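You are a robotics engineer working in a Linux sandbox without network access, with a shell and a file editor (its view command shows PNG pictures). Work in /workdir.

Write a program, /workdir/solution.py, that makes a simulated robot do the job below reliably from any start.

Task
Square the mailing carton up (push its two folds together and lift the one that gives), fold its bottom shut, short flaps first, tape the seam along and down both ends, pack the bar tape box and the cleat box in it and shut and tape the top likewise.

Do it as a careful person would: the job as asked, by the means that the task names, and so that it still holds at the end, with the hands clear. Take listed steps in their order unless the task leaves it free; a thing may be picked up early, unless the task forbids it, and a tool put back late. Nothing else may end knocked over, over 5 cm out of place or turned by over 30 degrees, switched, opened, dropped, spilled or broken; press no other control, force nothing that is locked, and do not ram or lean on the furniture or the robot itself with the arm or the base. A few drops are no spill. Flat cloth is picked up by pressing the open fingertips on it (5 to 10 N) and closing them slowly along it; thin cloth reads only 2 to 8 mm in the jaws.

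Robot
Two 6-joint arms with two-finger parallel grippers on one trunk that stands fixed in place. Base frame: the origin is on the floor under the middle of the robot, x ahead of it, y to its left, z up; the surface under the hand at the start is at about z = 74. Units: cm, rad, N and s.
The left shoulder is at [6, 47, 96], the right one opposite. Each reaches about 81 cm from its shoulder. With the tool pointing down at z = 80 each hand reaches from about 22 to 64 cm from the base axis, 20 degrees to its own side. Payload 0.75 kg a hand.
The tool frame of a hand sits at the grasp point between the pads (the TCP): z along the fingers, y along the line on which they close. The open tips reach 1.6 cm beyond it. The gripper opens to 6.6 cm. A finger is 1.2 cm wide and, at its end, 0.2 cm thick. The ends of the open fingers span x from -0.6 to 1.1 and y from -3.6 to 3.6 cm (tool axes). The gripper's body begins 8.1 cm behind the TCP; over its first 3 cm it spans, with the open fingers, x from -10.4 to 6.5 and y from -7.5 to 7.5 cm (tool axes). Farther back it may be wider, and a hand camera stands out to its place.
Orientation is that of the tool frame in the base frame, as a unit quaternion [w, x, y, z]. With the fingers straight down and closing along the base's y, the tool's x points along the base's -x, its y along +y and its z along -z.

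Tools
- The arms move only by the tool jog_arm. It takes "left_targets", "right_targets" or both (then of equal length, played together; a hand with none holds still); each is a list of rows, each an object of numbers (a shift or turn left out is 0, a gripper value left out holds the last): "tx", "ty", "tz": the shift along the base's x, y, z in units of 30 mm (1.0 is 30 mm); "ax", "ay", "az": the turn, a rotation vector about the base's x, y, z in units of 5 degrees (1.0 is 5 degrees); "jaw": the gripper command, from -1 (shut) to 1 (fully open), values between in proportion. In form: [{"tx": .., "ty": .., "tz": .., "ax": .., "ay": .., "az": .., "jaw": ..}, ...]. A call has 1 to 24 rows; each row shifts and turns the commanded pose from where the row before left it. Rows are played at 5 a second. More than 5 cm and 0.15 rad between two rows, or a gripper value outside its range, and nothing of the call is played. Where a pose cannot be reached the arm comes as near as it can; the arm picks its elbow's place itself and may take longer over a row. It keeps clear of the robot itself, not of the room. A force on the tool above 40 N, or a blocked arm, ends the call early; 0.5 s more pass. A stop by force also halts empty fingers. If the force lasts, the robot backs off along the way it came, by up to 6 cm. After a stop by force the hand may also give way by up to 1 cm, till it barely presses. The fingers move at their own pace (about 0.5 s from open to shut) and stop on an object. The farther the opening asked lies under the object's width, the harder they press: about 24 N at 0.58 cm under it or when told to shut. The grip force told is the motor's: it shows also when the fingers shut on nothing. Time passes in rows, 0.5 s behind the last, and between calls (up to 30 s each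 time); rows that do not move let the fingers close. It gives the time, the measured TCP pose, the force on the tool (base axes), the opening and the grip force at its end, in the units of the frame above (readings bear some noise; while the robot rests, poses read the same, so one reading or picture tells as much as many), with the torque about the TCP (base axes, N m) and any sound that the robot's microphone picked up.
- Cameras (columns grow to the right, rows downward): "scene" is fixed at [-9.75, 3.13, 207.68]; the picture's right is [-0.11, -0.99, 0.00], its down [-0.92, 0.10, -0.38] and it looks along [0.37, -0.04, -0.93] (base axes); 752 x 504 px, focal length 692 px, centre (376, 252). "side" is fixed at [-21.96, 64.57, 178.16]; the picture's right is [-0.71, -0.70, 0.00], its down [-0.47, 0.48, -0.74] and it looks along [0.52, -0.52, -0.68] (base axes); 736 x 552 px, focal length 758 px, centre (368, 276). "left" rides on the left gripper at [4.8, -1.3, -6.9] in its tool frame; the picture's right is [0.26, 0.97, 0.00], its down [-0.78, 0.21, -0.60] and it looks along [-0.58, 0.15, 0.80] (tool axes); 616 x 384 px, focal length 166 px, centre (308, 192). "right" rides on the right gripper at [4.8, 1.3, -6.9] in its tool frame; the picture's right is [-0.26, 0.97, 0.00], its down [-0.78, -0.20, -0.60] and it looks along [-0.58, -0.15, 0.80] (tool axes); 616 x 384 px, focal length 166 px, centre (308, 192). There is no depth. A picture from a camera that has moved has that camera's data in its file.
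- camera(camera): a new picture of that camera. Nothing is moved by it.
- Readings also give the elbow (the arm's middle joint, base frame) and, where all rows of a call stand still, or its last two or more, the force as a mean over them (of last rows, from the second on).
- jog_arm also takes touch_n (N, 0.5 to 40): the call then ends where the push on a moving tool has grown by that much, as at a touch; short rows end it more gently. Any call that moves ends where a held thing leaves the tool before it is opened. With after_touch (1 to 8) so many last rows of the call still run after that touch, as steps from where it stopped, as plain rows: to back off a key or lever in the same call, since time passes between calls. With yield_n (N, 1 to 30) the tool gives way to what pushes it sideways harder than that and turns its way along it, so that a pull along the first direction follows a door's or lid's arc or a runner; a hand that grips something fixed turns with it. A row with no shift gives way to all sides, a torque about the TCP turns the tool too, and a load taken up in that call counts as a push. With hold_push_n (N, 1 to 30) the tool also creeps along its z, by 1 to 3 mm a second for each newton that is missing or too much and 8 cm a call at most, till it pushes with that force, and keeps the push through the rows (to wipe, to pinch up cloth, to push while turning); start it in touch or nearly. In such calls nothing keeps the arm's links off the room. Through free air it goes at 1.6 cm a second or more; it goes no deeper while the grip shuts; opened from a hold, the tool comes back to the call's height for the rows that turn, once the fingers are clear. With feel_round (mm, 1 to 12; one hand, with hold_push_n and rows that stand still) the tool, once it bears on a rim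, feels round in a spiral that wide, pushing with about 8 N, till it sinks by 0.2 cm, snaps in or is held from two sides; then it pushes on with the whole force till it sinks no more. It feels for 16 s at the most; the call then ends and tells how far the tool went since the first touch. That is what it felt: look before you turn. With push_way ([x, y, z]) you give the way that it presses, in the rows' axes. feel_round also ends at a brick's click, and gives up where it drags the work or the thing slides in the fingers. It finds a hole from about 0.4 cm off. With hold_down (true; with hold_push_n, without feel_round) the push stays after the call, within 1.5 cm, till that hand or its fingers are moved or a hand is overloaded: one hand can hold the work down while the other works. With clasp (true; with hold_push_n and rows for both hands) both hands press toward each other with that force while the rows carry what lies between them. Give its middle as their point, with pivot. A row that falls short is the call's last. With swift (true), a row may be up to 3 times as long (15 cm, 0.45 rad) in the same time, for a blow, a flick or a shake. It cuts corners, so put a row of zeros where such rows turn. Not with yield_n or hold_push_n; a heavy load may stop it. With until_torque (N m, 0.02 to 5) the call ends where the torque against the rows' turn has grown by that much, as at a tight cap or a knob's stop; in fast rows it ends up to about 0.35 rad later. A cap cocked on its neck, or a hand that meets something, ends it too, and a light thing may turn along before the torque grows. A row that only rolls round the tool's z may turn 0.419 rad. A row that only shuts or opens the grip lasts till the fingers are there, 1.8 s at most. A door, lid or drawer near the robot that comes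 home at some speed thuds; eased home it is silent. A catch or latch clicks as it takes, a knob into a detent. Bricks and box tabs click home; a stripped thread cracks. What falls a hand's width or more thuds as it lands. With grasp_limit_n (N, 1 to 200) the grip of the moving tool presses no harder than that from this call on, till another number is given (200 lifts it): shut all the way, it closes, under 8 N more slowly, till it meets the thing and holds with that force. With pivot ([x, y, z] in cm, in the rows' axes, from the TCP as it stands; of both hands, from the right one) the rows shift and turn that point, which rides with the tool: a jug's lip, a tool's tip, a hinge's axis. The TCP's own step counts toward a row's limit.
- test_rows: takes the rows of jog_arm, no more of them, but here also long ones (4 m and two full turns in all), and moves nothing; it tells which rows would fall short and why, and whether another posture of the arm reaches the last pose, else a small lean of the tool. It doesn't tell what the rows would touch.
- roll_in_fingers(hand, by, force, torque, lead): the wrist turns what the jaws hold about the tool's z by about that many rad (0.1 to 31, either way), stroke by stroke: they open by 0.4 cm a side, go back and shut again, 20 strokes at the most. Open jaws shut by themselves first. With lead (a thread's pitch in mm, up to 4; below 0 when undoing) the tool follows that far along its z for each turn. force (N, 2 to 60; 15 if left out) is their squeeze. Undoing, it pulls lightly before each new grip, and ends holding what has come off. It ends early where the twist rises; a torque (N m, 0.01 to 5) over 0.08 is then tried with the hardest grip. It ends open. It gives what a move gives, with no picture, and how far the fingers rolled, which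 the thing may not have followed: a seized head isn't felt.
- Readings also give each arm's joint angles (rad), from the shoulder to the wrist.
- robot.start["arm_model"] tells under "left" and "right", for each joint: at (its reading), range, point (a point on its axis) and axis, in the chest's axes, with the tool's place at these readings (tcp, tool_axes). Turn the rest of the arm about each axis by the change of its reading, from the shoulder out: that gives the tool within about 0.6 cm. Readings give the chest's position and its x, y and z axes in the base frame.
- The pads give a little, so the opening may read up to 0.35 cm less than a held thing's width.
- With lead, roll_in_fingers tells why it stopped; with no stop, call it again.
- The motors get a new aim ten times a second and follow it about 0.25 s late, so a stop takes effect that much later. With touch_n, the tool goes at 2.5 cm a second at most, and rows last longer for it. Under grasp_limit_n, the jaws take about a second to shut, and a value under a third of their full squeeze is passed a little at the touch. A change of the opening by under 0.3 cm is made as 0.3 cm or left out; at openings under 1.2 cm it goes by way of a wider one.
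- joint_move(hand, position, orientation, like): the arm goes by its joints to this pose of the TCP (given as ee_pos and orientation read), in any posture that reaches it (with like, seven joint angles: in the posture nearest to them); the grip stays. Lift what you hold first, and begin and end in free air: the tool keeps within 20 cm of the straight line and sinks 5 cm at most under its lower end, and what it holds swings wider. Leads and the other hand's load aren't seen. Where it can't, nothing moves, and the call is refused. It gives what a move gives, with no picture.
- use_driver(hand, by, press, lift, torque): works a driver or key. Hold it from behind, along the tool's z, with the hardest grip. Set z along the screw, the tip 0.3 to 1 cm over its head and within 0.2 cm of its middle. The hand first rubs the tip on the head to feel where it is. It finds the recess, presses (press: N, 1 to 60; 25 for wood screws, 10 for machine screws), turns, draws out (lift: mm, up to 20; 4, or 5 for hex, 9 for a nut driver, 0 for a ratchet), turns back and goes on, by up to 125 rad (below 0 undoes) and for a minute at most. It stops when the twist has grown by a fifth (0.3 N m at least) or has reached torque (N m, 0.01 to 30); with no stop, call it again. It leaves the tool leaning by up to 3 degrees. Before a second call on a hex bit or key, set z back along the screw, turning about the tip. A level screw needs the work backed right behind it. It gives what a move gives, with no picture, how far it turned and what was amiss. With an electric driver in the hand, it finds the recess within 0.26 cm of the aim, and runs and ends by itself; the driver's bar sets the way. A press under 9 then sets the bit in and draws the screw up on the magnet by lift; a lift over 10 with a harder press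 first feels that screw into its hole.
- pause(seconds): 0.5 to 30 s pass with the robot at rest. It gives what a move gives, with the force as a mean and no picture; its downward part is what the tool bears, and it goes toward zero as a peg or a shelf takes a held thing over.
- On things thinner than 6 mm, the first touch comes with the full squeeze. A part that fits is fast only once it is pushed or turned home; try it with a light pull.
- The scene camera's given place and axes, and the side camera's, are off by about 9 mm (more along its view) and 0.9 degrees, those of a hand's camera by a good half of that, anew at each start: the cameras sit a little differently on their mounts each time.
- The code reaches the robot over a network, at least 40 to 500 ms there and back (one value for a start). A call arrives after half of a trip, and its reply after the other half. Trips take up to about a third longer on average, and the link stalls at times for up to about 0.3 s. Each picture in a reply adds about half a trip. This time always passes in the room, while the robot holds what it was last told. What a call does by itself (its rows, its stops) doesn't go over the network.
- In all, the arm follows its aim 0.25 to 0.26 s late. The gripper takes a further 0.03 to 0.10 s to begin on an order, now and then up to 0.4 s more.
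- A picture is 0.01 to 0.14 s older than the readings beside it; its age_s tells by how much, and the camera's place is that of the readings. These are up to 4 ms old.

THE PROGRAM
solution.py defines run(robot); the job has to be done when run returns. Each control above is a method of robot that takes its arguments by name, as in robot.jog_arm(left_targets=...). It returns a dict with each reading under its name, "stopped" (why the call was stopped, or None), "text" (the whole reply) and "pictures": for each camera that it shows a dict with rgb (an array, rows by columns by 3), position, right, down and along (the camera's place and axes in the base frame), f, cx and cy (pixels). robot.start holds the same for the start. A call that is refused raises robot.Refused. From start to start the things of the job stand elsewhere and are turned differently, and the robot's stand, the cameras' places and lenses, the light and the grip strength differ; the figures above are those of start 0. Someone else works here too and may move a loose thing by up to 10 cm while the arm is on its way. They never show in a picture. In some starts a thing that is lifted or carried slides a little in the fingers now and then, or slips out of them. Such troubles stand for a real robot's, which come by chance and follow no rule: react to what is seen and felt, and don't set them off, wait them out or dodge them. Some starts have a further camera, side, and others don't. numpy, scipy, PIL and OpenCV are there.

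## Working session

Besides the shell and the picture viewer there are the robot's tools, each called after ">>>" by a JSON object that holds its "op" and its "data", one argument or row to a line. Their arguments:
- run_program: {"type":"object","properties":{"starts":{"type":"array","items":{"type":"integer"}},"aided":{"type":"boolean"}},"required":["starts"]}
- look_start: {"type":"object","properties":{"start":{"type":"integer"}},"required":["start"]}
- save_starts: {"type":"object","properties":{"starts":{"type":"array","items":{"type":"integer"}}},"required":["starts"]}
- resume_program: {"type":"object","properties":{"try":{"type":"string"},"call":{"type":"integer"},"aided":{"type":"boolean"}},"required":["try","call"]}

Start 0 reads:
time_s: 0.0
left_ee_pos: [27.81, 8.17, 107.09]
left_orientation: [-0.005, 0.002, 1.0, 0.009]
left_force: [-0.1, -0.4, 0.6]
left_wrist_torque: [0.02, 0.03, 0.02]
left_grip_width: 6.61
left_finger_force: 0.1
left_joint angles: [1.059, 0.326, 0.0, 1.093, 0.0, 1.744, 1.056]
left_elbow: [13.5, 33.7, 122.48]
right_ee_pos: [46.69, -33.26, 101.02]
right_orientation: [-0.01, 0.0, 1.0, -0.004]
right_force: [-0.1, 0.6, -0.7]
right_wrist_torque: [0.02, -0.04, -0.02]
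right_grip_width: 6.61
right_finger_force: 0.0
right_joint angles: [0.326, 0.26, 0.0, 1.395, 0.0, 1.51, 0.325]
right_elbow: [18.72, -42.71, 123.51]
chest position: [0.01, 0.01, 96.01]
chest axes: [[1.0, 0.0, 0.0], [0.0, 1.0, 0.0], [0.0, 0.0, 1.0]]
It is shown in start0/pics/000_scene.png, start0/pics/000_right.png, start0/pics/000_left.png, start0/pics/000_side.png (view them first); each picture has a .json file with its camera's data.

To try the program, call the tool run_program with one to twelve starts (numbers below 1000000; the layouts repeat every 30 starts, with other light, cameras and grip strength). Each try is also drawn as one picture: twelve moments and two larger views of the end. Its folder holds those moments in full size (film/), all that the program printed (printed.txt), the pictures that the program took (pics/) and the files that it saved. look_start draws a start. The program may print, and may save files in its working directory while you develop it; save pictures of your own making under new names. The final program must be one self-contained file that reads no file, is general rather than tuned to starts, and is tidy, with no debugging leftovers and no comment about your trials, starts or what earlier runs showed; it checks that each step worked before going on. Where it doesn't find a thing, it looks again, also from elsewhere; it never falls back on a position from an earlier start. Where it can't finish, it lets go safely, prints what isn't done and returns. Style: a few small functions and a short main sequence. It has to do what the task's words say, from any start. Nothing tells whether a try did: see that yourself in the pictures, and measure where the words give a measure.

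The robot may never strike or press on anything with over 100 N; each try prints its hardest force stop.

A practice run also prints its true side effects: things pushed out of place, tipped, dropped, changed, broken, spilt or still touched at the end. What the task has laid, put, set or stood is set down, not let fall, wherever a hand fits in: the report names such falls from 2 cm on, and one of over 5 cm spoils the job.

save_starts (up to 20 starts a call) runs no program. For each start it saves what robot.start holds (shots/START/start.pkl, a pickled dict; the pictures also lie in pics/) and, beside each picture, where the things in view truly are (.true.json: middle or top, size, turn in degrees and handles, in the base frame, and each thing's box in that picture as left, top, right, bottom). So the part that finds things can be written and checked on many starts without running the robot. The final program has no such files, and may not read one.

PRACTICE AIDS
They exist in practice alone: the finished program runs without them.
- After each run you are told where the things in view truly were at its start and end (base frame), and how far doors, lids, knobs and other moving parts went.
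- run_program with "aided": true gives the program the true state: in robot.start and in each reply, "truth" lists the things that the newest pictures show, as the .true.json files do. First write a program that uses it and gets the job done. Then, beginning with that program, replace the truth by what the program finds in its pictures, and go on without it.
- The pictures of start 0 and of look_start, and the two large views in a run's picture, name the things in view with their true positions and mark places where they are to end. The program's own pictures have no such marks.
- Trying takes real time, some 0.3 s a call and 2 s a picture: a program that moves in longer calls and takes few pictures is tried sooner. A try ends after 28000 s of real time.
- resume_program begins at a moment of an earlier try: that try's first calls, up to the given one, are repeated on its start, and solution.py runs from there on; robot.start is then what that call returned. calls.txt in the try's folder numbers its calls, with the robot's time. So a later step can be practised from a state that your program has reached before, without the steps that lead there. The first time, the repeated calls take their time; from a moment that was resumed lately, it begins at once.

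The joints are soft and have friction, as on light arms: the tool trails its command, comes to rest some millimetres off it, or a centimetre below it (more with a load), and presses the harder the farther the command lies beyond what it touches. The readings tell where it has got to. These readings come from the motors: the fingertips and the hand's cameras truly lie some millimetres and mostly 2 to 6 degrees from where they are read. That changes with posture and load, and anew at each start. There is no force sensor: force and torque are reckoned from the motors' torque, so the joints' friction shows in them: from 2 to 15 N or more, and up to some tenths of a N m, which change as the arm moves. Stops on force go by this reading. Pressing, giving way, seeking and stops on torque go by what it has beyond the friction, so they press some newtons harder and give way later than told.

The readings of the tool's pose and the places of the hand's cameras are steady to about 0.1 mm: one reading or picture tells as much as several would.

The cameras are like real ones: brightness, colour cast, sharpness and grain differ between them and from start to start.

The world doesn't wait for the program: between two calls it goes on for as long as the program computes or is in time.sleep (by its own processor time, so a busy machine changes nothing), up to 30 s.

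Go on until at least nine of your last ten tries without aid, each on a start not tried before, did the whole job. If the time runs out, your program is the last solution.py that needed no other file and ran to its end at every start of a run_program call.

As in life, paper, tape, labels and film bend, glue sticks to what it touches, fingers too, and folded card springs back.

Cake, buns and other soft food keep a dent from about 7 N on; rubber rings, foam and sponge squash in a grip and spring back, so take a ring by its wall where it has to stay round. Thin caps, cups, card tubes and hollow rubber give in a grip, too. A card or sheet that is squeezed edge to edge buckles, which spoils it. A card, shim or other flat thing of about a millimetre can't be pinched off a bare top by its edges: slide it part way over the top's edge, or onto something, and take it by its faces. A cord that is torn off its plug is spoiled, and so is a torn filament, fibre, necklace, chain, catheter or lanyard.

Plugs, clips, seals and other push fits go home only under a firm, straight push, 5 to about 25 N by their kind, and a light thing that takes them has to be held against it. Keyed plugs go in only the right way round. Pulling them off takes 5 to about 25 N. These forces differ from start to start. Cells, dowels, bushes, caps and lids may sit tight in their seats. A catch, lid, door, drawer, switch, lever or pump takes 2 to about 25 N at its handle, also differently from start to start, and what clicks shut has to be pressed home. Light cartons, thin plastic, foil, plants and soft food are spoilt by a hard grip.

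```bash
cd /workdir; ls -laR . | head -50; cat start0/pics/*.json; nproc; free -g
```

```text
.:
total 16
drwxr-xr-x  4 agent agent 4096 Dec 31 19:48 .
drwxr-xr-x 22 root  root  4096 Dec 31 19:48 ..
drwxr-xr-x  2 agent agent 4096 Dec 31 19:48 pics
drwxr-xr-x  3 agent agent 4096 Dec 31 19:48 start0

./pics:
total 8
drwxr-xr-x 2 agent agent 4096 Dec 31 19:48 .
drwxr-xr-x 4 agent agent 4096 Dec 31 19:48 ..

./start0:
total 12
drwxr-xr-x 3 agent agent 4096 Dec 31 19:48 .
drwxr-xr-x 4 agent agent 4096 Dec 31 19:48 ..
drwxr-xr-x 2 agent agent 4096 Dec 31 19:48 pics

./start0/pics:
total 1988
drwxr-xr-x 2 agent agent   4096 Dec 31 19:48 .
drwxr-xr-x 3 agent agent   4096 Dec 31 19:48 ..
-rw-r--r-- 1 agent agent    195 Jan  1  1970 000_left.json
-rw-r--r-- 1 agent agent 358587 Jan  1  1970 000_left.png
-rw-r--r-- 1 agent agent    199 Jan  1  1970 000_right.json
-rw-r--r-- 1 agent agent 368260 Jan  1  1970 000_right.png
-rw-r--r-- 1 agent agent    194 Jan  1  1970 000_scene.json
-rw-r--r-- 1 agent agent 563957 Jan  1  1970 000_scene.png
-rw-r--r-- 1 agent agent    198 Jan  1  1970 000_side.json
-rw-r--r-- 1 agent agent 714235 Jan  1  1970 000_side.png
{"position": [23.01, 6.79, 114.12], "right": [-0.2531, 0.9672, 0.0189], "down": [0.7811, 0.1928, 0.5937], "along": [0.5707, 0.1651, -0.8044], "f": 166.5, "cx": 308.0, "cy": 192.0, "age_s": 0.019}{"position": [42.09, -31.94, 108.05], "right": [0.2554, 0.9667, -0.0118], "down": [0.7858, -0.2003, 0.5851], "along": [0.5633, -0.1588, -0.8108], "f": 166.5, "cx": 308.0, "cy": 192.0, "age_s": 0.039}{"position": [-9.75, 3.13, 207.68], "right": [-0.1097, -0.994, 0.0], "down": [-0.9209, 0.1017, -0.3764], "along": [0.3741, -0.0413, -0.9265], "f": 692.4, "cx": 376.0, "cy": 252.0, "age_s": 0.03}{"position": [-21.96, 64.57, 178.16], "right": [-0.7127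, -0.7015, 0.0], "down": [-0.4746, 0.4821, -0.7364], "along": [0.5166, -0.5248, -0.6765], "f": 758.3, "cx": 368.0, "cy": 276.0, "age_s": 0.013}2
               total        used        free      shared  buff/cache   available
Mem:               3           0           3           0           0           3
Swap:              0           0           0
```

View /workdir/start0/pics/000_scene.png

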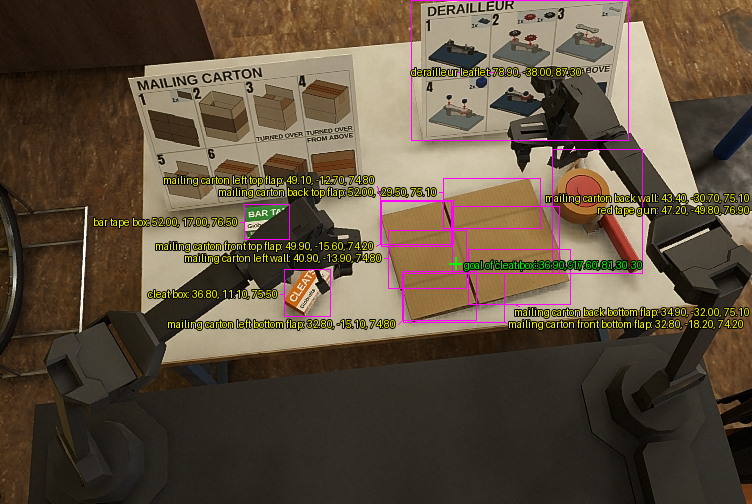

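View /workdir/start0/pics/000_side.png

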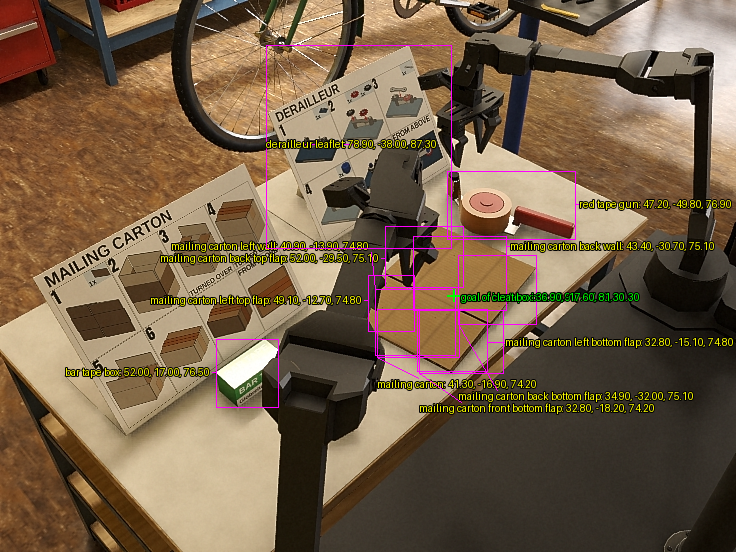

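View /workdir/start0/pics/000_left.png

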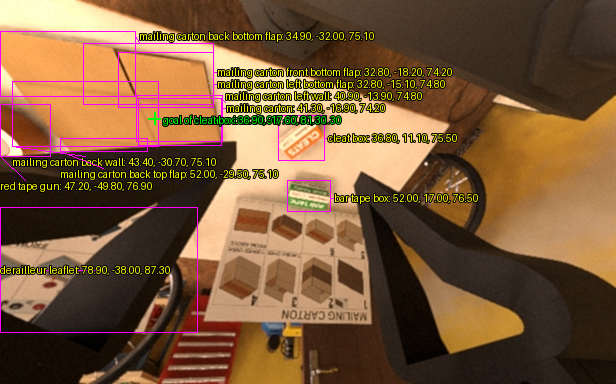

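View /workdir/start0/pics/000_right.png

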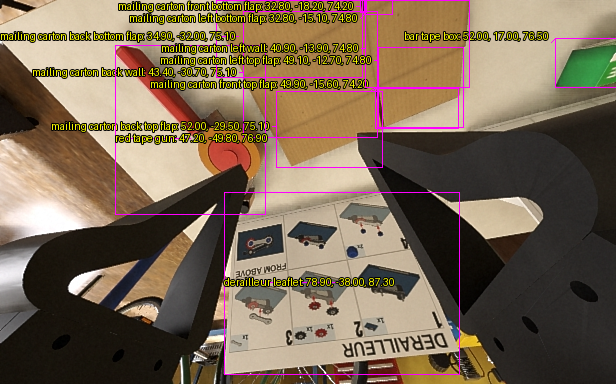

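>>> {"op": "save_starts", "data": {
  "starts": [0,1,2,3,4,5,6,7,8,9,10,11,12,13,14]
}}

```text
shots/0: start.pkl, pics/000_scene.true.json, pics/000_right.true.json, pics/000_left.true.json, pics/000_side.true.json
shots/1: start.pkl, pics/000_scene.true.json, pics/000_right.true.json, pics/000_left.true.json, pics/000_side.true.json
shots/2: start.pkl, pics/000_scene.true.json, pics/000_right.true.json, pics/000_left.true.json, pics/000_side.true.json
shots/3: start.pkl, pics/000_scene.true.json, pics/000_right.true.json, pics/000_left.true.json, pics/000_side.true.json
shots/4: start.pkl, pics/000_scene.true.json, pics/000_right.true.json, pics/000_left.true.json, pics/000_side.true.json
shots/5: start.pkl, pics/000_scene.true.json, pics/000_right.true.json, pics/000_left.true.json, pics/000_side.true.json
shots/6: start.pkl, pics/000_scene.true.json, pics/000_right.true.json, pics/000_left.true.json, pics/000_side.true.json
shots/7: start.pkl, pics/000_scene.true.json, pics/000_right.true.json, pics/000_left.true.json, pics/000_side.true.json
shots/8: start.pkl, pics/000_scene.true.json, pics/000_right.true.json, pics/000_left.true.json, pics/000_side.true.json
shots/9: start.pkl, pics/000_scene.true.json, pics/000_right.true.json, pics/000_left.true.json, pics/000_side.true.json
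shots/10: start.pkl, pics/000_scene.true.json, pics/000_right.true.json, pics/000_left.true.json, pics/000_side.true.json
shots/11: start.pkl, pics/000_scene.true.json, pics/000_right.true.json, pics/000_left.true.json, pics/000_side.true.json
shots/12: start.pkl, pics/000_scene.true.json, pics/000_right.true.json, pics/000_left.true.json, pics/000_side.true.json
shots/13: start.pkl, pics/000_scene.true.json, pics/000_right.true.json, pics/000_left.true.json, pics/000_side.true.json
shots/14: start.pkl, pics/000_scene.true.json, pics/000_right.true.json, pics/000_left.true.json, pics/000_side.true.json
```

>>> {"op": "save_starts", "data": {
  "starts": [15,16,17,18,19,20,21,22,23,24,25,26,27,28,29]
}}

```text
shots/15: start.pkl, pics/000_scene.true.json, pics/000_right.true.json, pics/000_left.true.json, pics/000_side.true.json
shots/16: start.pkl, pics/000_scene.true.json, pics/000_right.true.json, pics/000_left.true.json, pics/000_side.true.json
shots/17: start.pkl, pics/000_scene.true.json, pics/000_right.true.json, pics/000_left.true.json, pics/000_side.true.json
shots/18: start.pkl, pics/000_scene.true.json, pics/000_right.true.json, pics/000_left.true.json, pics/000_side.true.json
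shots/19: start.pkl, pics/000_scene.true.json, pics/000_right.true.json, pics/000_left.true.json, pics/000_side.true.json
shots/20: start.pkl, pics/000_scene.true.json, pics/000_right.true.json, pics/000_left.true.json, pics/000_side.true.json
shots/21: start.pkl, pics/000_scene.true.json, pics/000_right.true.json, pics/000_left.true.json, pics/000_side.true.json
shots/22: start.pkl, pics/000_scene.true.json, pics/000_right.true.json, pics/000_left.true.json, pics/000_side.true.json
shots/23: start.pkl, pics/000_scene.true.json, pics/000_right.true.json, pics/000_left.true.json, pics/000_side.true.json
shots/24: start.pkl, pics/000_scene.true.json, pics/000_right.true.json, pics/000_left.true.json, pics/000_side.true.json
shots/25: start.pkl, pics/000_scene.true.json, pics/000_right.true.json, pics/000_left.true.json, pics/000_side.true.json
shots/26: start.pkl, pics/000_scene.true.json, pics/000_right.true.json, pics/000_left.true.json, pics/000_side.true.json
shots/27: start.pkl, pics/000_scene.true.json, pics/000_right.true.json, pics/000_left.true.json, pics/000_side.true.json
shots/28: start.pkl, pics/000_scene.true.json, pics/000_right.true.json, pics/000_left.true.json, pics/000_side.true.json
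shots/29: start.pkl, pics/000_scene.true.json, pics/000_right.true.json, pics/000_left.true.json, pics/000_side.true.json
```

```bash
cd /workdir; cat shots/0/pics/000_scene.true.json; echo; python3 -c "
import pickle,pprint
s=pickle.load(open('shots/0/start.pkl','rb'))
for k,v in s.items():
    if k=='pictures': print({a:{c:(d.shape if hasattr(d,'shape') else d) for c,d in b.items()} for a,b in v.items()})
    else: print(k,v)
"
```

```text
{"time_s": 0.0, "things": [{"name": "mailing carton", "centre": [41.3, -16.9, 74.2], "size": [20.0, 10.1, 0.4], "yaw": -82.0, "tilt": 0, "foot_top_z": [74.0, 74.3]}, {"name": "bar tape box", "centre": [52.0, 17.0, 76.5], "size": [11.0, 5.2, 5.0], "yaw": -90.0, "tilt": 0, "foot_top_z": [74.0, 79.0], "box": [244, 204, 289, 239]}, {"name": "mailing carton inside", "top": [36.9, -17.6, 81.3], "size": [18.8, 12.8], "yaw": -82.0}, {"name": "cleat box", "centre": [36.8, 11.1, 75.5], "size": [9.5, 4.8, 3.0], "yaw": -38.0, "tilt": 0, "foot_top_z": [74.0, 77.0], "box": [284, 269, 330, 316]}, {"name": "mailing carton back wall", "centre": [43.4, -30.7, 75.1], "moves": "turns", "axis": [-0.99, -0.15, 0.0], "pivot": [44.9, -40.6, 74.9], "now": 178.0, "shut_open": [90.0, 0.0], "box": [452, 206, 559, 273]}, {"name": "mailing carton back top flap", "centre": [52.0, -29.5, 75.1], "handles": [[54.7, -29.1, 75.1]], "moves": "turns", "axis": [-0.15, 0.99, 0.0], "pivot": [48.4, -30.0, 75.1], "now": 0.0, "shut_open": [90.0, 0.0], "box": [443, 178, 540, 228]}, {"name": "mailing carton back bottom flap", "centre": [34.9, -32.0, 75.1], "handles": [[32.7, -35.6, 75.1]], "moves": "turns", "axis": [0.15, -0.99, 0.0], "pivot": [38.4, -31.5, 75.1], "now": 0.0, "shut_open": [90.0, 0.0], "box": [468, 249, 570, 304]}, {"name": "red tape gun", "centre": [47.2, -49.8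, 76.9], "size": [30.7, 12.5, 5.8], "yaw": 15.0, "tilt": 0, "foot_top_z": [74.0, 79.8], "handles": [[38.6, -53.9, 76.9]], "box": [552, 149, 642, 273]}, {"name": "mailing carton front top flap", "centre": [49.9, -15.6, 74.2], "handles": [[52.6, -15.2, 74.2]], "moves": "turns", "axis": [0.15, -0.99, 0.0], "pivot": [46.4, -16.2, 74.2], "now": 0.0, "shut_open": [90.0, 0.0], "box": [380, 200, 453, 244]}, {"name": "mailing carton left wall", "centre": [40.9, -13.9, 74.8], "moves": "turns", "axis": [-0.99, -0.15, 0.0], "pivot": [41.9, -20.8, 74.9], "now": 2.0, "shut_open": [90.0, 0.0], "box": [388, 230, 466, 288]}, {"name": "mailing carton left top flap", "centre": [49.1, -12.7, 74.8], "handles": [[51.8, -12.3, 74.8]], "moves": "turns", "axis": [-0.15, 0.99, -0.03], "pivot": [45.5, -13.2, 74.8], "now": 0.0, "shut_open": [90.0, 0.0], "box": [381, 201, 451, 246]}, {"name": "mailing carton front bottom flap", "centre": [32.8, -18.2, 74.2], "handles": [[29.6, -15.4, 74.2]], "moves": "turns", "axis": [-0.15, 0.99, 0.0], "pivot": [36.3, -17.6, 74.2], "now": 0.0, "shut_open": [90.0, 0.0], "box": [403, 273, 504, 322]}, {"name": "mailing carton left bottom flap", "centre": [32.8, -15.1, 74.8], "handles": [[30.4, -17.8, 74.9]], "moves": "turns", "axis": [0.15, -0.99, 0.03], "pivot": [36.3, -14.6, 74.8], "now": 0.0, "shut_open": [90.0, 0.0], "box": [402, 271, 476, 320]}, {"name": "derailleur leaflet", "centre": [78.9, -38.0, 87.3], "size": [42.0, 19.3, 26.5], "yaw": -90.0, "tilt": 0, "foot_top_z": [74.0, 100.5], "box": [411, 0, 628, 140]}]}
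stopped None
text time_s: 0.0
left_ee_pos: [27.81, 8.17, 107.09]
left_orientation: [-0.005, 0.002, 1.0, 0.009]
left_force: [-0.1, -0.4, 0.6]
left_wrist_torque: [0.02, 0.03, 0.02]
left_grip_width: 6.61
left_finger_force: 0.1
left_joint angles: [1.059, 0.326, 0.0, 1.093, 0.0, 1.744, 1.056]
left_elbow: [13.5, 33.7, 122.48]
right_ee_pos: [46.69, -33.26, 101.02]
right_orientation: [-0.01, 0.0, 1.0, -0.004]
right_force: [-0.1, 0.6, -0.7]
right_wrist_torque: [0.02, -0.04, -0.02]
right_grip_width: 6.61
right_finger_force: 0.0
right_joint angles: [0.326, 0.26, 0.0, 1.395, 0.0, 1.51, 0.325]
right_elbow: [18.72, -42.71, 123.51]
chest position: [0.01, 0.01, 96.01]
chest axes: [[1.0, 0.0, 0.0], [0.0, 1.0, 0.0], [0.0, 0.0, 1.0]]
time_s 0.0
left_ee_pos [27.81, 8.17, 107.09]
left_orientation [-0.005, 0.002, 1.0, 0.009]
left_force [-0.1, -0.4, 0.6]
left_wrist_torque [0.02, 0.03, 0.02]
left_grip_width 6.61
left_finger_force 0.1
left_joint angles [1.059, 0.326, 0.0, 1.093, 0.0, 1.744, 1.056]
left_elbow [13.5, 33.7, 122.48]
right_ee_pos [46.69, -33.26, 101.02]
right_orientation [-0.01, 0.0, 1.0, -0.004]
right_force [-0.1, 0.6, -0.7]
right_wrist_torque [0.02, -0.04, -0.02]
right_grip_width 6.61
right_finger_force 0.0
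right_joint angles [0.326, 0.26, 0.0, 1.395, 0.0, 1.51, 0.325]
right_elbow [18.72, -42.71, 123.51]
chest position [0.01, 0.01, 96.01]
chest axes [[1.0, 0.0, 0.0], [0.0, 1.0, 0.0], [0.0, 0.0, 1.0]]
{'scene': {'position': (3,), 'right': (3,), 'down': (3,), 'along': (3,), 'f': 692.4, 'cx': 376.0, 'cy': 252.0, 'age_s': 0.03, 'rgb': (504, 752, 3)}, 'right': {'position': (3,), 'right': (3,), 'down': (3,), 'along': (3,), 'f': 166.5, 'cx': 308.0, 'cy': 192.0, 'age_s': 0.039, 'rgb': (384, 616, 3)}, 'left': {'position': (3,), 'right': (3,), 'down': (3,), 'along': (3,), 'f': 166.5, 'cx': 308.0, 'cy': 192.0, 'age_s': 0.019, 'rgb': (384, 616, 3)}, 'side': {'position': (3,), 'right': (3,), 'down': (3,), 'along': (3,), 'f': 758.3, 'cx': 368.0, 'cy': 276.0, 'age_s': 0.013, 'rgb': (552, 736, 3)}}
arm_model {'left': {'at': [1.05924, 0.32673, 0.00017, 1.09188, 0.00052, 1.74376, 1.05558], 'range': [[-3.05433, 3.05433], [-1.81514, 1.22173], [0.0, 0.0], [0.03491, 3.10669], [-3.05433, 3.05433], [-1.8326, 2.19911], [-3.05433, 3.05433]], 'point': [[6.0, 47.0, -4.81], [6.0, 47.0, 0.0], [6.0, 47.0, 0.0], [13.48, 33.69, 26.5], [23.15, 16.45, 29.53], [27.99, 7.83, 31.05], [27.88, 8.02, 20.58]], 'axis': [[0.0, 0.0, -1.0], [0.872, 0.4896, 0.0], [0.0, 0.0, 0.0], [0.872, 0.4896, 0.0], [-0.4839, 0.8619, -0.1516], [0.872, 0.4895, -0.0004], [0.0106, -0.018, 0.9998]], 'slides': [False, False, False, False, False, False, False], 'tcp': [27.79, 8.19, 11.08], 'tool_axes': [[-0.9999, 0.0028, 0.0099], [0.0029, 0.9998, 0.0179], [-0.0098, 0.018, -0.9998]]}, 'right': {'at': [0.32603, 0.25936, 0.0, 1.39382, -0.0007, 1.50901, 0.32498], 'range': [[-3.05433, 3.05433], [-1.81514, 1.22173], [0.0, 0.0], [0.03491, 3.10669], [-3.05433, 3.05433], [-1.8326, 2.19911], [-3.05433, 3.05433]], 'point': [[6.0, -47.0, -4.8], [6.0, -47.0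, 0.0], [6.0, -47.0, 0.0], [18.74, -42.69, 27.47], [37.62, -36.31, 25.83], [47.06, -33.12, 25.0], [46.86, -33.19, 14.53]], 'axis': [[0.0, 0.0, 1.0], [-0.3203, 0.9473, 0.0], [0.0, 0.0, 0.0], [-0.3203, 0.9473, 0.0], [0.9441, 0.3192, -0.0822], [-0.3204, 0.9473, -0.0007], [-0.0193, -0.0073, -0.9998]], 'slides': [False, False, False, False, False, False, False], 'tcp': [46.69, -33.26, 5.03], 'tool_axes': [[-0.9998, -0.0003, 0.0185], [-0.0005, 1.0, -0.0072], [-0.0185, -0.0073, -0.9998]]}}
```

```bash
cd /workdir; cat > summ.py <<'E'
import json,pickle,glob
for s in range(30):
    T={}
    for f in glob.glob(f'shots/{s}/pics/*.true.json'):
        for t in json.load(open(f))['things']: T[t['name']]=t
    st=pickle.load(open(f'shots/{s}/start.pkl','rb'))
    o=[]
    for n,t in T.items():
        if n.startswith('mailing carton ') and 'inside' not in n: continue
        c=t.get('centre',t.get('top'))
        o.append(f"{n[:14]} {c} {t['size']} {t['yaw']:.0f}")
    print(s,list(st['pictures']), st['left_ee_pos'], st['right_ee_pos'], st['chest position'])
    for x in sorted(o): print('    ',x)
E
python3 summ.py | head -150
```

```text
0 ['scene', 'right', 'left', 'side'] [27.81, 8.17, 107.09] [46.69, -33.26, 101.02] [0.01, 0.01, 96.01]
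     bar tape box [52.0, 17.0, 76.5] [11.0, 5.2, 5.0] -90
     cleat box [36.8, 11.1, 75.5] [9.5, 4.8, 3.0] -38
     derailleur lea [78.9, -38.0, 87.3] [42.0, 19.3, 26.5] -90
     mailing carton [36.9, -17.6, 81.3] [18.8, 12.8] -82
     mailing carton [41.3, -16.9, 74.2] [20.0, 10.1, 0.4] -82
     red tape gun [47.2, -49.8, 76.9] [30.7, 12.5, 5.8] 15
1 ['scene', 'right', 'left', 'side'] [36.92, 65.66, 97.65] [41.0, -33.09, 99.95] [-0.02, 0.01, 95.99]
     bar tape box [57.0, 7.0, 76.5] [11.0, 5.2, 5.0] -90
     cleat box [42.5, 4.6, 75.5] [9.5, 4.8, 3.0] -46
     mailing carton [41.4, -18.3, 81.3] [18.8, 12.8] -55
     mailing carton [45.1, -15.7, 74.2] [20.0, 10.1, 0.4] -55
     red tape gun [53.7, -53.2, 76.9] [30.7, 12.5, 5.8] 15
2 ['scene', 'right', 'left', 'side'] [36.31, 66.6, 95.87] [36.35, -27.87, 106.9] [-0.01, 0.02, 96.01]
     bar tape box [52.0, 12.0, 76.5] [11.0, 5.2, 5.0] -90
     cleat box [43.0, 13.3, 75.5] [9.5, 4.8, 3.0] -97
     mailing carton [45.5, -17.3, 81.3] [18.8, 12.8] -132
     mailing carton [48.8, -20.3, 74.2] [20.0, 10.1, 0.4] -132
     red tape gun [47.3, -57.8, 76.9] [30.7, 12.5, 5.8] 26
3 ['scene', 'right', 'left', 'side'] [28.61, 4.37, 105.52] [38.48, -24.93, 105.08] [0.01, -0.0, 96.0]
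     bar tape box [52.0, 12.0, 76.5] [11.0, 5.2, 5.0] -90
     cleat box [41.1, 14.0, 75.5] [9.5, 4.8, 3.0] 94
     mailing carton [41.9, -18.8, 81.3] [18.8, 12.8] -130
     red tape gun [48.0, -49.9, 76.9] [30.7, 12.5, 5.8] 16
4 ['scene', 'right', 'left', 'side'] [33.79, 10.44, 103.61] [35.72, -21.72, 106.28] [0.0, 0.01, 96.0]
     bar tape box [52.0, 12.0, 76.5] [11.0, 5.2, 5.0] -90
     carton leaflet [73.7, 8.0, 87.3] [42.0, 19.3, 26.5] -99
     cleat box [39.2, 14.9, 75.5] [9.5, 4.8, 3.0] 95
     mailing carton [34.8, -11.8, 81.3] [18.8, 12.8] -80
     mailing carton [39.1, -11.0, 74.2] [20.0, 10.1, 0.4] -80
     red tape gun [47.8, -50.4, 76.9] [30.7, 12.5, 5.8] 17
5 ['scene', 'right', 'left', 'side'] [42.02, 76.4, 94.77] [32.6, -13.54, 102.27] [0.02, -0.01, 95.98]
     bar tape box [52.0, 12.0, 76.5] [11.0, 5.2, 5.0] -90
     cleat box [43.2, 13.7, 75.5] [9.5, 4.8, 3.0] -81
     mailing carton [43.6, -11.0, 81.3] [18.8, 12.8] -92
     mailing carton [48.1, -11.1, 74.2] [20.0, 10.1, 0.4] -92
6 ['scene', 'right', 'left', 'side'] [34.34, 8.02, 101.68] [35.78, -21.53, 100.64] [-0.01, 0.0, 96.0]
     bar tape box [52.0, 12.0, 76.5] [11.0, 5.2, 5.0] -90
     cleat box [38.5, 6.8, 75.5] [9.5, 4.8, 3.0] 5
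     mailing carton [40.5, -13.0, 81.3] [18.8, 12.8] -90
     red tape gun [46.0, -53.0, 76.9] [30.7, 12.5, 5.8] 10
7 ['scene', 'right', 'left', 'side'] [37.28, 18.91, 100.81] [32.07, -14.83, 101.29] [-0.01, -0.0, 96.01]
     bar tape box [52.0, 12.0, 76.5] [11.0, 5.2, 5.0] -90
     carton leaflet [77.8, 9.0, 87.3] [42.0, 19.3, 26.5] -87
     cleat box [39.8, 17.8, 75.5] [9.5, 4.8, 3.0] 3
     mailing carton [34.9, -8.0, 81.3] [18.8, 12.8] -78
     mailing carton [39.3, -7.1, 74.2] [20.0, 10.1, 0.4] -78
8 ['scene', 'right', 'left', 'side'] [42.08, 76.37, 95.38] [31.71, -15.59, 106.91] [0.01, -0.0, 95.99]
     bar tape box [47.0, 7.0, 76.5] [11.0, 5.2, 5.0] -90
     cleat box [33.6, 10.9, 75.5] [9.5, 4.8, 3.0] 91
     mailing carton [32.2, -8.0, 81.3] [18.8, 12.8] -95
     mailing carton [36.6, -8.4, 74.2] [20.0, 10.1, 0.4] -95
9 ['scene', 'right', 'left', 'side'] [33.48, 11.24, 98.58] [38.37, -16.27, 96.86] [-0.01, -0.01, 96.01]
     bar tape box [52.0, 12.0, 76.5] [11.0, 5.2, 5.0] -90
     cleat box [41.8, 11.4, 75.5] [9.5, 4.8, 3.0] -82
     mailing carton [40.4, -12.6, 81.3] [18.8, 12.8] -48
     mailing carton [43.7, -9.6, 74.2] [20.0, 10.1, 0.4] -48
     red tape gun [46.1, -50.5, 76.9] [30.7, 12.5, 5.8] 11
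10 ['scene', 'right', 'left', 'side'] [36.85, 66.09, 103.56] [36.42, -20.25, 96.69] [-0.01, 0.01, 96.02]
     bar tape box [57.0, 7.0, 76.5] [11.0, 5.2, 5.0] -90
     cleat box [46.6, 3.9, 75.5] [9.5, 4.8, 3.0] 27
     mailing carton [50.5, -17.1, 81.3] [18.8, 12.8] -118
     red tape gun [49.9, -53.5, 76.9] [30.7, 12.5, 5.8] 12
11 ['scene', 'right', 'left', 'side'] [35.01, 4.26, 99.94] [42.0, -36.08, 103.6] [-0.02, -0.0, 96.0]
     bar tape box [57.0, 7.0, 76.5] [11.0, 5.2, 5.0] -90
     cleat box [45.2, 4.6, 75.5] [9.5, 4.8, 3.0] -107
     mailing carton [51.0, -19.3, 81.3] [18.8, 12.8] -108
     mailing carton [55.3, -20.6, 74.2] [20.0, 10.1, 0.4] -108
     red tape gun [49.0, -57.9, 76.9] [30.7, 12.5, 5.8] 10
12 ['scene', 'right', 'left', 'side'] [33.87, 10.01, 100.2] [32.16, -14.66, 102.43] [-0.0, 0.03, 96.01]
     bar tape box [52.0, 12.0, 76.5] [11.0, 5.2, 5.0] -90
     carton leaflet [73.9, 9.7, 87.3] [42.0, 19.3, 26.5] -93
     cleat box [36.0, 13.0, 75.5] [9.5, 4.8, 3.0] -4
     mailing carton [40.7, -10.8, 81.3] [18.8, 12.8] -119
     mailing carton [44.6, -13.0, 74.2] [20.0, 10.1, 0.4] -119
13 ['scene', 'right', 'left', 'side'] [36.75, 65.93, 96.89] [43.27, -24.87, 100.36] [-0.01, -0.02, 95.99]
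     bar tape box [57.0, 7.0, 76.5] [11.0, 5.2, 5.0] -90
     cleat box [42.8, 5.5, 75.5] [9.5, 4.8, 3.0] 169
     mailing carton [47.3, -17.2, 81.3] [18.8, 12.8] -109
     mailing carton [51.6, -18.6, 74.2] [20.0, 10.1, 0.4] -109
     red tape gun [52.4, -57.2, 76.9] [30.7, 12.5, 5.8] 11
14 ['scene', 'right', 'left', 'side'] [33.89, 10.21, 103.54] [32.91, -25.83, 107.59] [-0.01, -0.0, 96.0]
     bar tape box [57.0, 7.0, 76.5] [11.0, 5.2, 5.0] -90
     cleat box [46.1, 3.1, 75.5] [9.5, 4.8, 3.0] 75
     mailing carton [41.8, -17.4, 81.3] [18.8, 12.8] -69
     mailing carton [45.9, -15.8, 74.2] [20.0, 10.1, 0.4] -69
15 ['scene', 'right', 'left', 'side'] [36.38, 20.65, 102.78] [26.41, -11.81, 107.22] [0.01, -0.02, 96.0]
     bar tape box [57.0, 17.0, 76.5] [11.0, 5.2, 5.0] -90
     cleat box [42.9, 14.3, 75.5] [9.5, 4.8, 3.0] -179
     mailing carton [42.1, -3.4, 81.3] [18.8, 12.8] -102
     mailing carton [46.4, -4.3, 74.2] [20.0, 10.1, 0.4] -102
16 ['scene', 'right', 'left', 'side'] [28.61, 4.39, 106.24] [43.45, -38.07, 99.04] [0.0, -0.01, 96.0]
     bar tape box [57.0, 2.0, 76.5] [11.0, 5.2, 5.0] -90
     cleat box [46.7, 7.7, 75.5] [9.5, 4.8, 3.0] 110
     mailing carton [42.8, -24.2, 81.3] [18.8, 12.8] -95
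     mailing carton [47.3, -24.6, 74.2] [20.0, 10.1, 0.4] -95
     red tape gun [49.8, -60.2, 76.9] [30.7, 12.5, 5.8] 10
17 ['scene', 'right', 'left', 'side'] [27.14, 10.02, 106.95] [30.88, -17.34, 107.03] [-0.01, -0.0, 96.0]
     bar tape box [52.0, 12.0, 76.5] [11.0, 5.2, 5.0] -90
     cleat box [42.0, 9.4, 75.5] [9.5, 4.8, 3.0] -103
     mailing carton [46.6, -10.3, 81.3] [18.8, 12.8] -100
     mailing carton [51.0, -11.0, 74.2] [20.0, 10.1, 0.4] -100
18 ['scene', 'right', 'left', 'side'] [36.43, 66.78, 104.35] [35.03, -22.71, 102.18] [0.01, 0.02, 96.0]
     bar tape box [57.0, 7.0, 76.5] [11.0, 5.2, 5.0] -90
     cleat box [41.7, 10.8, 75.5] [9.5, 4.8, 3.0] 23
     mailing carton [46.4, -17.2, 81.3] [18.8, 12.8] -89
     mailing carton [50.8, -17.1, 74.2] [20.0, 10.1, 0.4] -89
     red tape gun [50.7, -51.7, 76.9] [30.7, 12.5, 5.8] 7
19 ['scene', 'right', 'left', 'side'] [35.23, 68.34, 101.54] [31.94, -15.04, 100.6] [0.0, -0.01, 95.99]
     bar tape box [57.0, 7.0, 76.5] [11.0, 5.2, 5.0] -90
     cleat box [45.3, 8.2, 75.5] [9.5, 4.8, 3.0] -93
     mailing carton [40.0, -11.8, 81.3] [18.8, 12.8] -91
     mailing carton [44.4, -11.8, 74.2] [20.0, 10.1, 0.4] -91
20 ['scene', 'right', 'left', 'side'] [34.16, 8.74, 100.46] [40.51, -27.16, 100.8] [-0.01, -0.0, 96.01]
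     bar tape box [57.0, 7.0, 76.5] [11.0, 5.2, 5.0] -90
     cleat box [45.2, 9.9, 75.5] [9.5, 4.8, 3.0] 6
     mailing carton [40.9, -19.9, 81.3] [18.8, 12.8] -74
     mailing carton [45.1, -18.7, 74.2] [20.0, 10.1, 0.4] -74
     red tape gun [50.6, -51.9, 76.9] [30.7, 12.5, 5.8] 14
21 ['scene', 'right', 'left', 'side'] [33.88, 9.98, 97.18] [49.84, -46.86, 96.52] [0.01, -0.0, 96.0]
     bar tape box [42.0, 12.0, 76.5] [11.0, 5.2, 5.0] -90
     carton leaflet [68.2, 11.2, 87.3] [42.0, 19.3, 26.5] -70
     cleat box [31.3, 18.2, 75.5] [9.5, 4.8, 3.0] -67
     derailleur lea [68.9, -43.0, 87.3] [42.0, 19.3, 26.5] -90
     mailing carton [30.3, -16.4, 81.3] [18.8, 12.8] -84
     mailing carton [34.7, -16.0, 74.2] [20.0, 10.1, 0.4] -84
     red tape gun [33.2, -48.8, 76.9] [30.7, 12.5, 5.8] 8
22 ['scene', 'right', 'left', 'side'] [35.15, 1.42, 98.75] [33.51, -29.42, 98.59] [0.01, 0.02, 95.98]
     bar tape box [52.0, 2.0, 76.5] [11.0, 5.2, 5.0] -90
     carton leaflet [75.9, 3.0, 87.3] [42.0, 19.3, 26.5] -94
     cleat box [41.4, 6.4, 75.5] [9.5, 4.8, 3.0] -105
     mailing carton [43.5, -24.1, 81.3] [18.8, 12.8] -116
     red tape gun [45.3, -60.8, 76.9] [30.7, 12.5, 5.8] 14
23 ['scene', 'right', 'left', 'side'] [37.23, 65.1, 97.05] [30.42, -18.06, 106.85] [-0.01, -0.01, 96.01]
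     bar tape box [52.0, 12.0, 76.5] [11.0, 5.2, 5.0] -90
     cleat box [38.1, 9.2, 75.5] [9.5, 4.8, 3.0] -41
     mailing carton [38.7, -21.5, 81.3] [18.8, 12.8] -15
     mailing carton [39.8, -17.2, 74.2] [20.0, 10.1, 0.4] -15
24 ['scene', 'right', 'left', 'side'] [33.19, 12.13, 102.67] [32.91, -12.82, 103.06] [-0.0, -0.01, 96.02]
     bar tape box [52.0, 17.0, 76.5] [11.0, 5.2, 5.0] -90
     carton leaflet [71.8, 11.1, 87.3] [42.0, 19.3, 26.5] -76
     cleat box [41.8, 22.7, 75.5] [9.5, 4.8, 3.0] 11
     mailing carton [40.6, -10.6, 81.3] [18.8, 12.8] -71
     mailing carton [44.8, -9.1, 74.2] [20.0, 10.1, 0.4] -71
25 ['scene', 'right', 'left', 'side'] [35.54, 67.77, 96.03] [31.37, -16.29, 107.63] [-0.0, 0.01, 96.01]
     bar tape box [57.0, 17.0, 76.5] [11.0, 5.2, 5.0] -90
     cleat box [45.6, 15.2, 75.5] [9.5, 4.8, 3.0] -66
     mailing carton [45.6, -19.2, 81.3] [18.8, 12.8] -57
     mailing carton [49.4, -16.8, 74.2] [20.0, 10.1, 0.4] -57
26 ['scene', 'right', 'left', 'side'] [28.44, 5.44, 105.88] [35.59, -31.1, 104.82] [-0.0, 0.01, 96.02]
```

```bash
cd /workdir; python3 summ.py | tail -24; cat > mont.py <<'E'
import pickle,sys,numpy as np,cv2
def load(s): return pickle.load(open(f'shots/{s}/start.pkl','rb'))
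ims=[load(s)['pictures']['scene']['rgb'] for s in (1,2,3,5,8,23)]
M=np.vstack([np.hstack(ims[i:i+2]) for i in (0,2,4)])
cv2.imwrite('m.png',M[...,::-1])
E
python3 mont.py; python3 -c "import mujoco" ; pip list 2>/dev/null | head -50
```

```text
     cleat box [37.4, 12.2, 75.5] [9.5, 4.8, 3.0] -111
     mailing carton [36.2, -19.8, 81.3] [18.8, 12.8] -84
     mailing carton [40.7, -19.4, 74.2] [20.0, 10.1, 0.4] -84
     red tape gun [46.0, -53.0, 76.9] [30.7, 12.5, 5.8] 10
27 ['scene', 'right', 'left', 'side'] [27.89, 7.83, 105.23] [41.77, -28.68, 98.96] [0.01, -0.0, 95.98]
     bar tape box [52.0, 7.0, 76.5] [11.0, 5.2, 5.0] -90
     carton leaflet [72.6, -2.4, 87.3] [42.0, 19.3, 26.5] -83
     cleat box [39.2, 6.4, 75.5] [9.5, 4.8, 3.0] 109
     derailleur lea [78.9, -48.0, 87.3] [42.0, 19.3, 26.5] -90
     mailing carton [39.3, -14.1, 81.3] [18.8, 12.8] -71
     mailing carton [43.6, -12.6, 74.2] [20.0, 10.1, 0.4] -71
     red tape gun [47.9, -57.0, 76.9] [30.7, 12.5, 5.8] 19
28 ['scene', 'right', 'left', 'side'] [34.26, 8.49, 101.72] [36.46, -26.63, 103.4] [-0.0, 0.01, 96.0]
     bar tape box [52.0, 12.0, 76.5] [11.0, 5.2, 5.0] -90
     carton leaflet [73.0, 12.5, 87.3] [42.0, 19.3, 26.5] -99
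     cleat box [38.6, 17.2, 75.5] [9.5, 4.8, 3.0] -127
     mailing carton [41.6, -21.2, 81.3] [18.8, 12.8] -82
     mailing carton [46.0, -20.7, 74.2] [20.0, 10.1, 0.4] -82
     red tape gun [48.7, -53.0, 76.9] [30.7, 12.5, 5.8] 13
29 ['scene', 'right', 'left', 'side'] [36.36, 66.67, 99.02] [39.39, -31.77, 98.21] [0.02, 0.02, 95.99]
     bar tape box [57.0, 7.0, 76.5] [11.0, 5.2, 5.0] -90
     cleat box [43.8, 6.9, 75.5] [9.5, 4.8, 3.0] 33
     mailing carton [44.1, -15.0, 81.3] [18.8, 12.8] -119
     red tape gun [54.5, -51.8, 76.9] [30.7, 12.5, 5.8] 1
```

View /workdir/m.png

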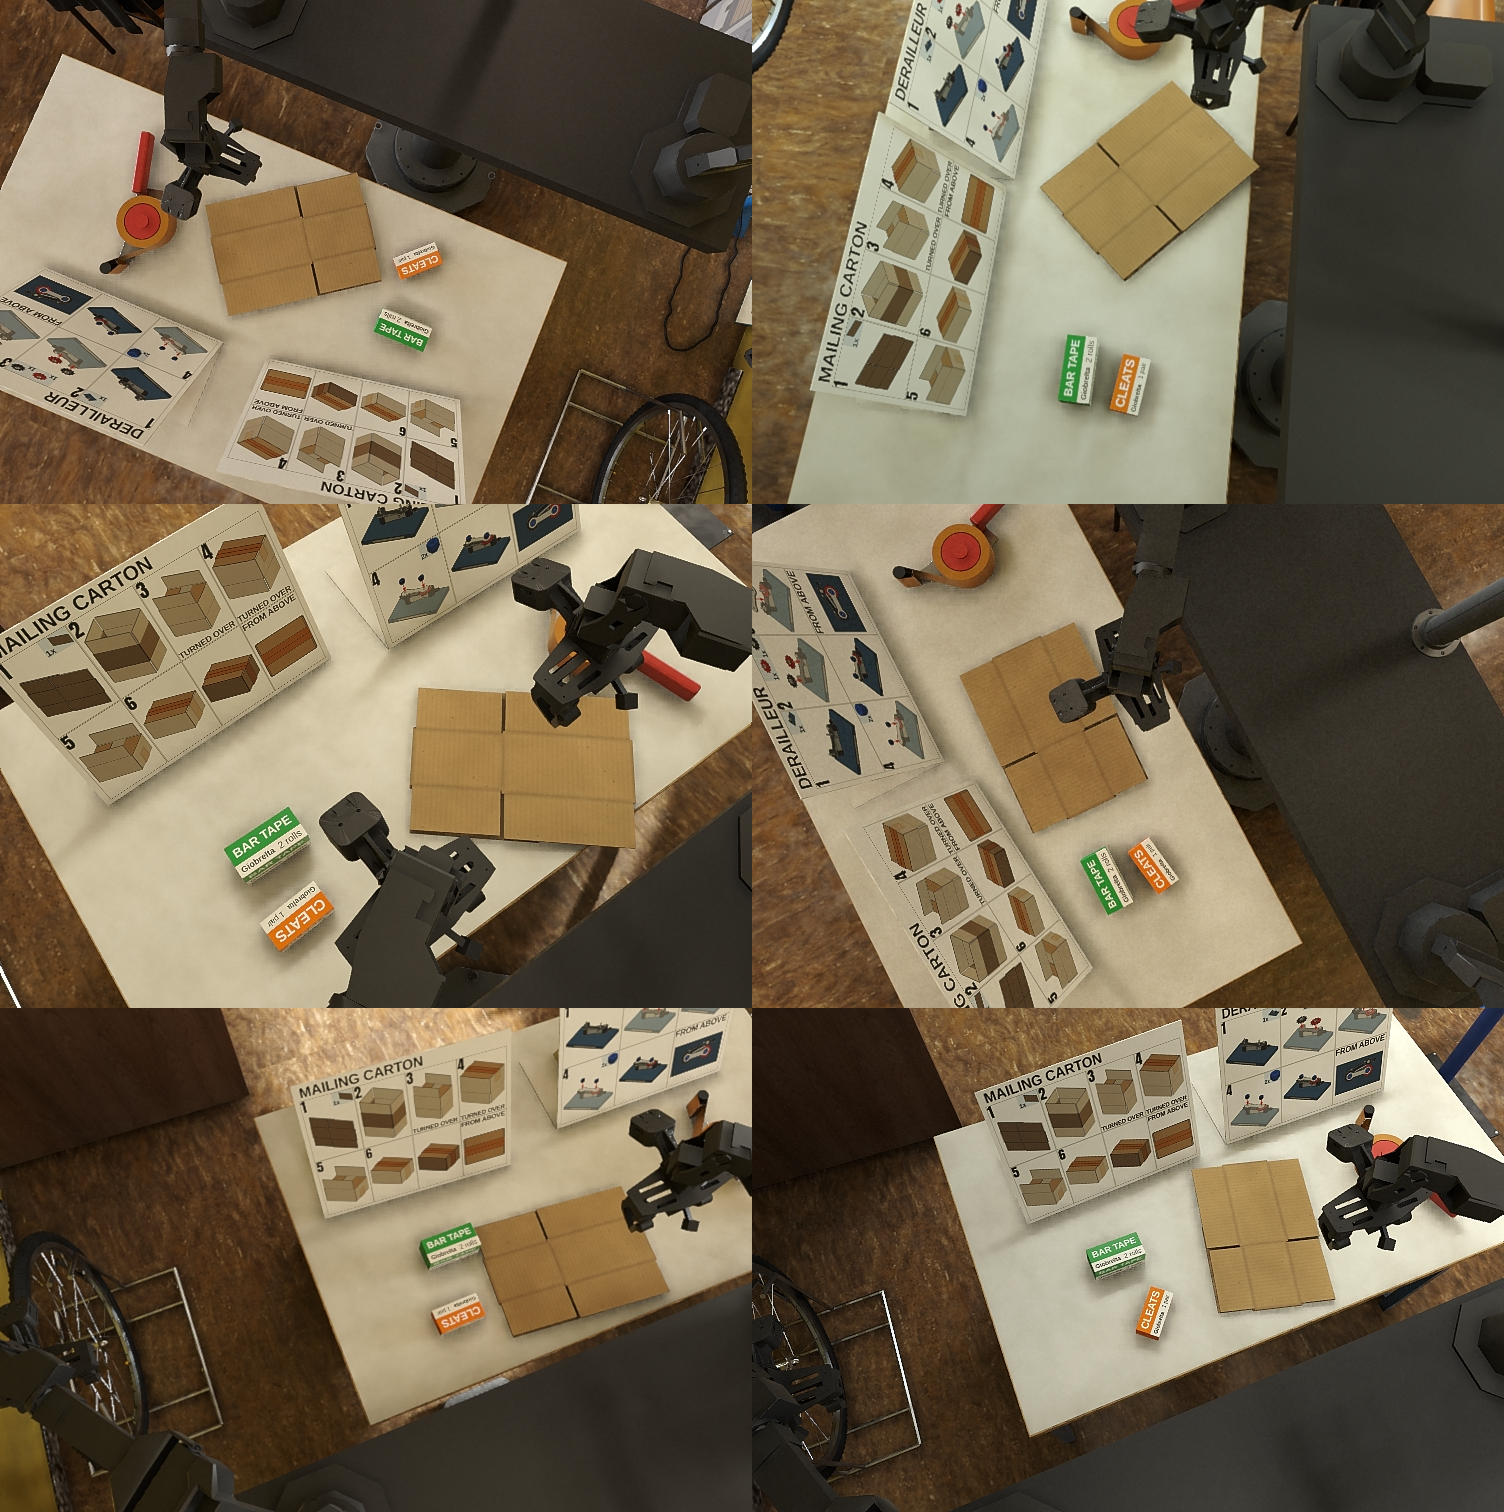

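```bash
cd /workdir; python3 --version; python3 -c "import mujoco; print(mujoco.__version__)" 2>&1; python3 -c "
import pkgutil; print([m.name for m in pkgutil.iter_modules() if 'site-packages' in str(m.module_finder) or 'dist-packages' in str(m.module_finder)])
import cv2,scipy,numpy; print(cv2.__version__,scipy.__version__,numpy.__version__)"; which gcc g++ cc
cat > z.py <<'E'
import pickle,json,glob,numpy as np,cv2
def load(s): return pickle.load(open(f'shots/{s}/start.pkl','rb'))
out=[]
for s in range(30):
    for cam in ('scene','side'):
        T={t['name']:t for t in json.load(open(f'shots/{s}/pics/000_{cam}.true.json'))['things']}
        if 'red tape gun' in T:
            b=T['red tape gun']['box']; out.append(((b[2]-b[0])*(b[3]-b[1]),s,cam,b))
out.sort(reverse=True)
ims=[]
for a,s,cam,b in out[:12]:
    im=load(s)['pictures'][cam]['rgb']; cx,cy=(b[0]+b[2])//2,(b[1]+b[3])//2
    im=cv2.copyMakeBorder(im,100,100,100,100,0)[cy+10:cy+190,cx+10:cx+190]
    ims.append(cv2.resize(im,(400,400),interpolation=cv2.INTER_CUBIC))
M=np.vstack([np.hstack(ims[i:i+4]) for i in (0,4,8)])
cv2.imwrite('m.png',M[...,::-1])
im=load(3)['pictures']['scene']['rgb'][0:320,0:350]
cv2.imwrite('m2.png',cv2.resize(im,None,fx=3,fy=3,interpolation=cv2.INTER_CUBIC)[...,::-1])
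E
python3 z.py
```

```text
Python 3.13.15
3.10.0
['OpenGL', 'PIL', 'absl', 'etils', 'fsspec', 'glfw', 'importlib_resources', 'mujoco', 'numpy', 'scipy', 'typing_extensions', 'zipp']
4.12.0 1.16.1 2.3.5which: no gcc in (/usr/local/sbin:/usr/local/bin:/usr/sbin:/usr/bin:/sbin:/bin)
which: no g++ in (/usr/local/sbin:/usr/local/bin:/usr/sbin:/usr/bin:/sbin:/bin)
which: no cc in (/usr/local/sbin:/usr/local/bin:/usr/sbin:/usr/bin:/sbin:/bin)
```

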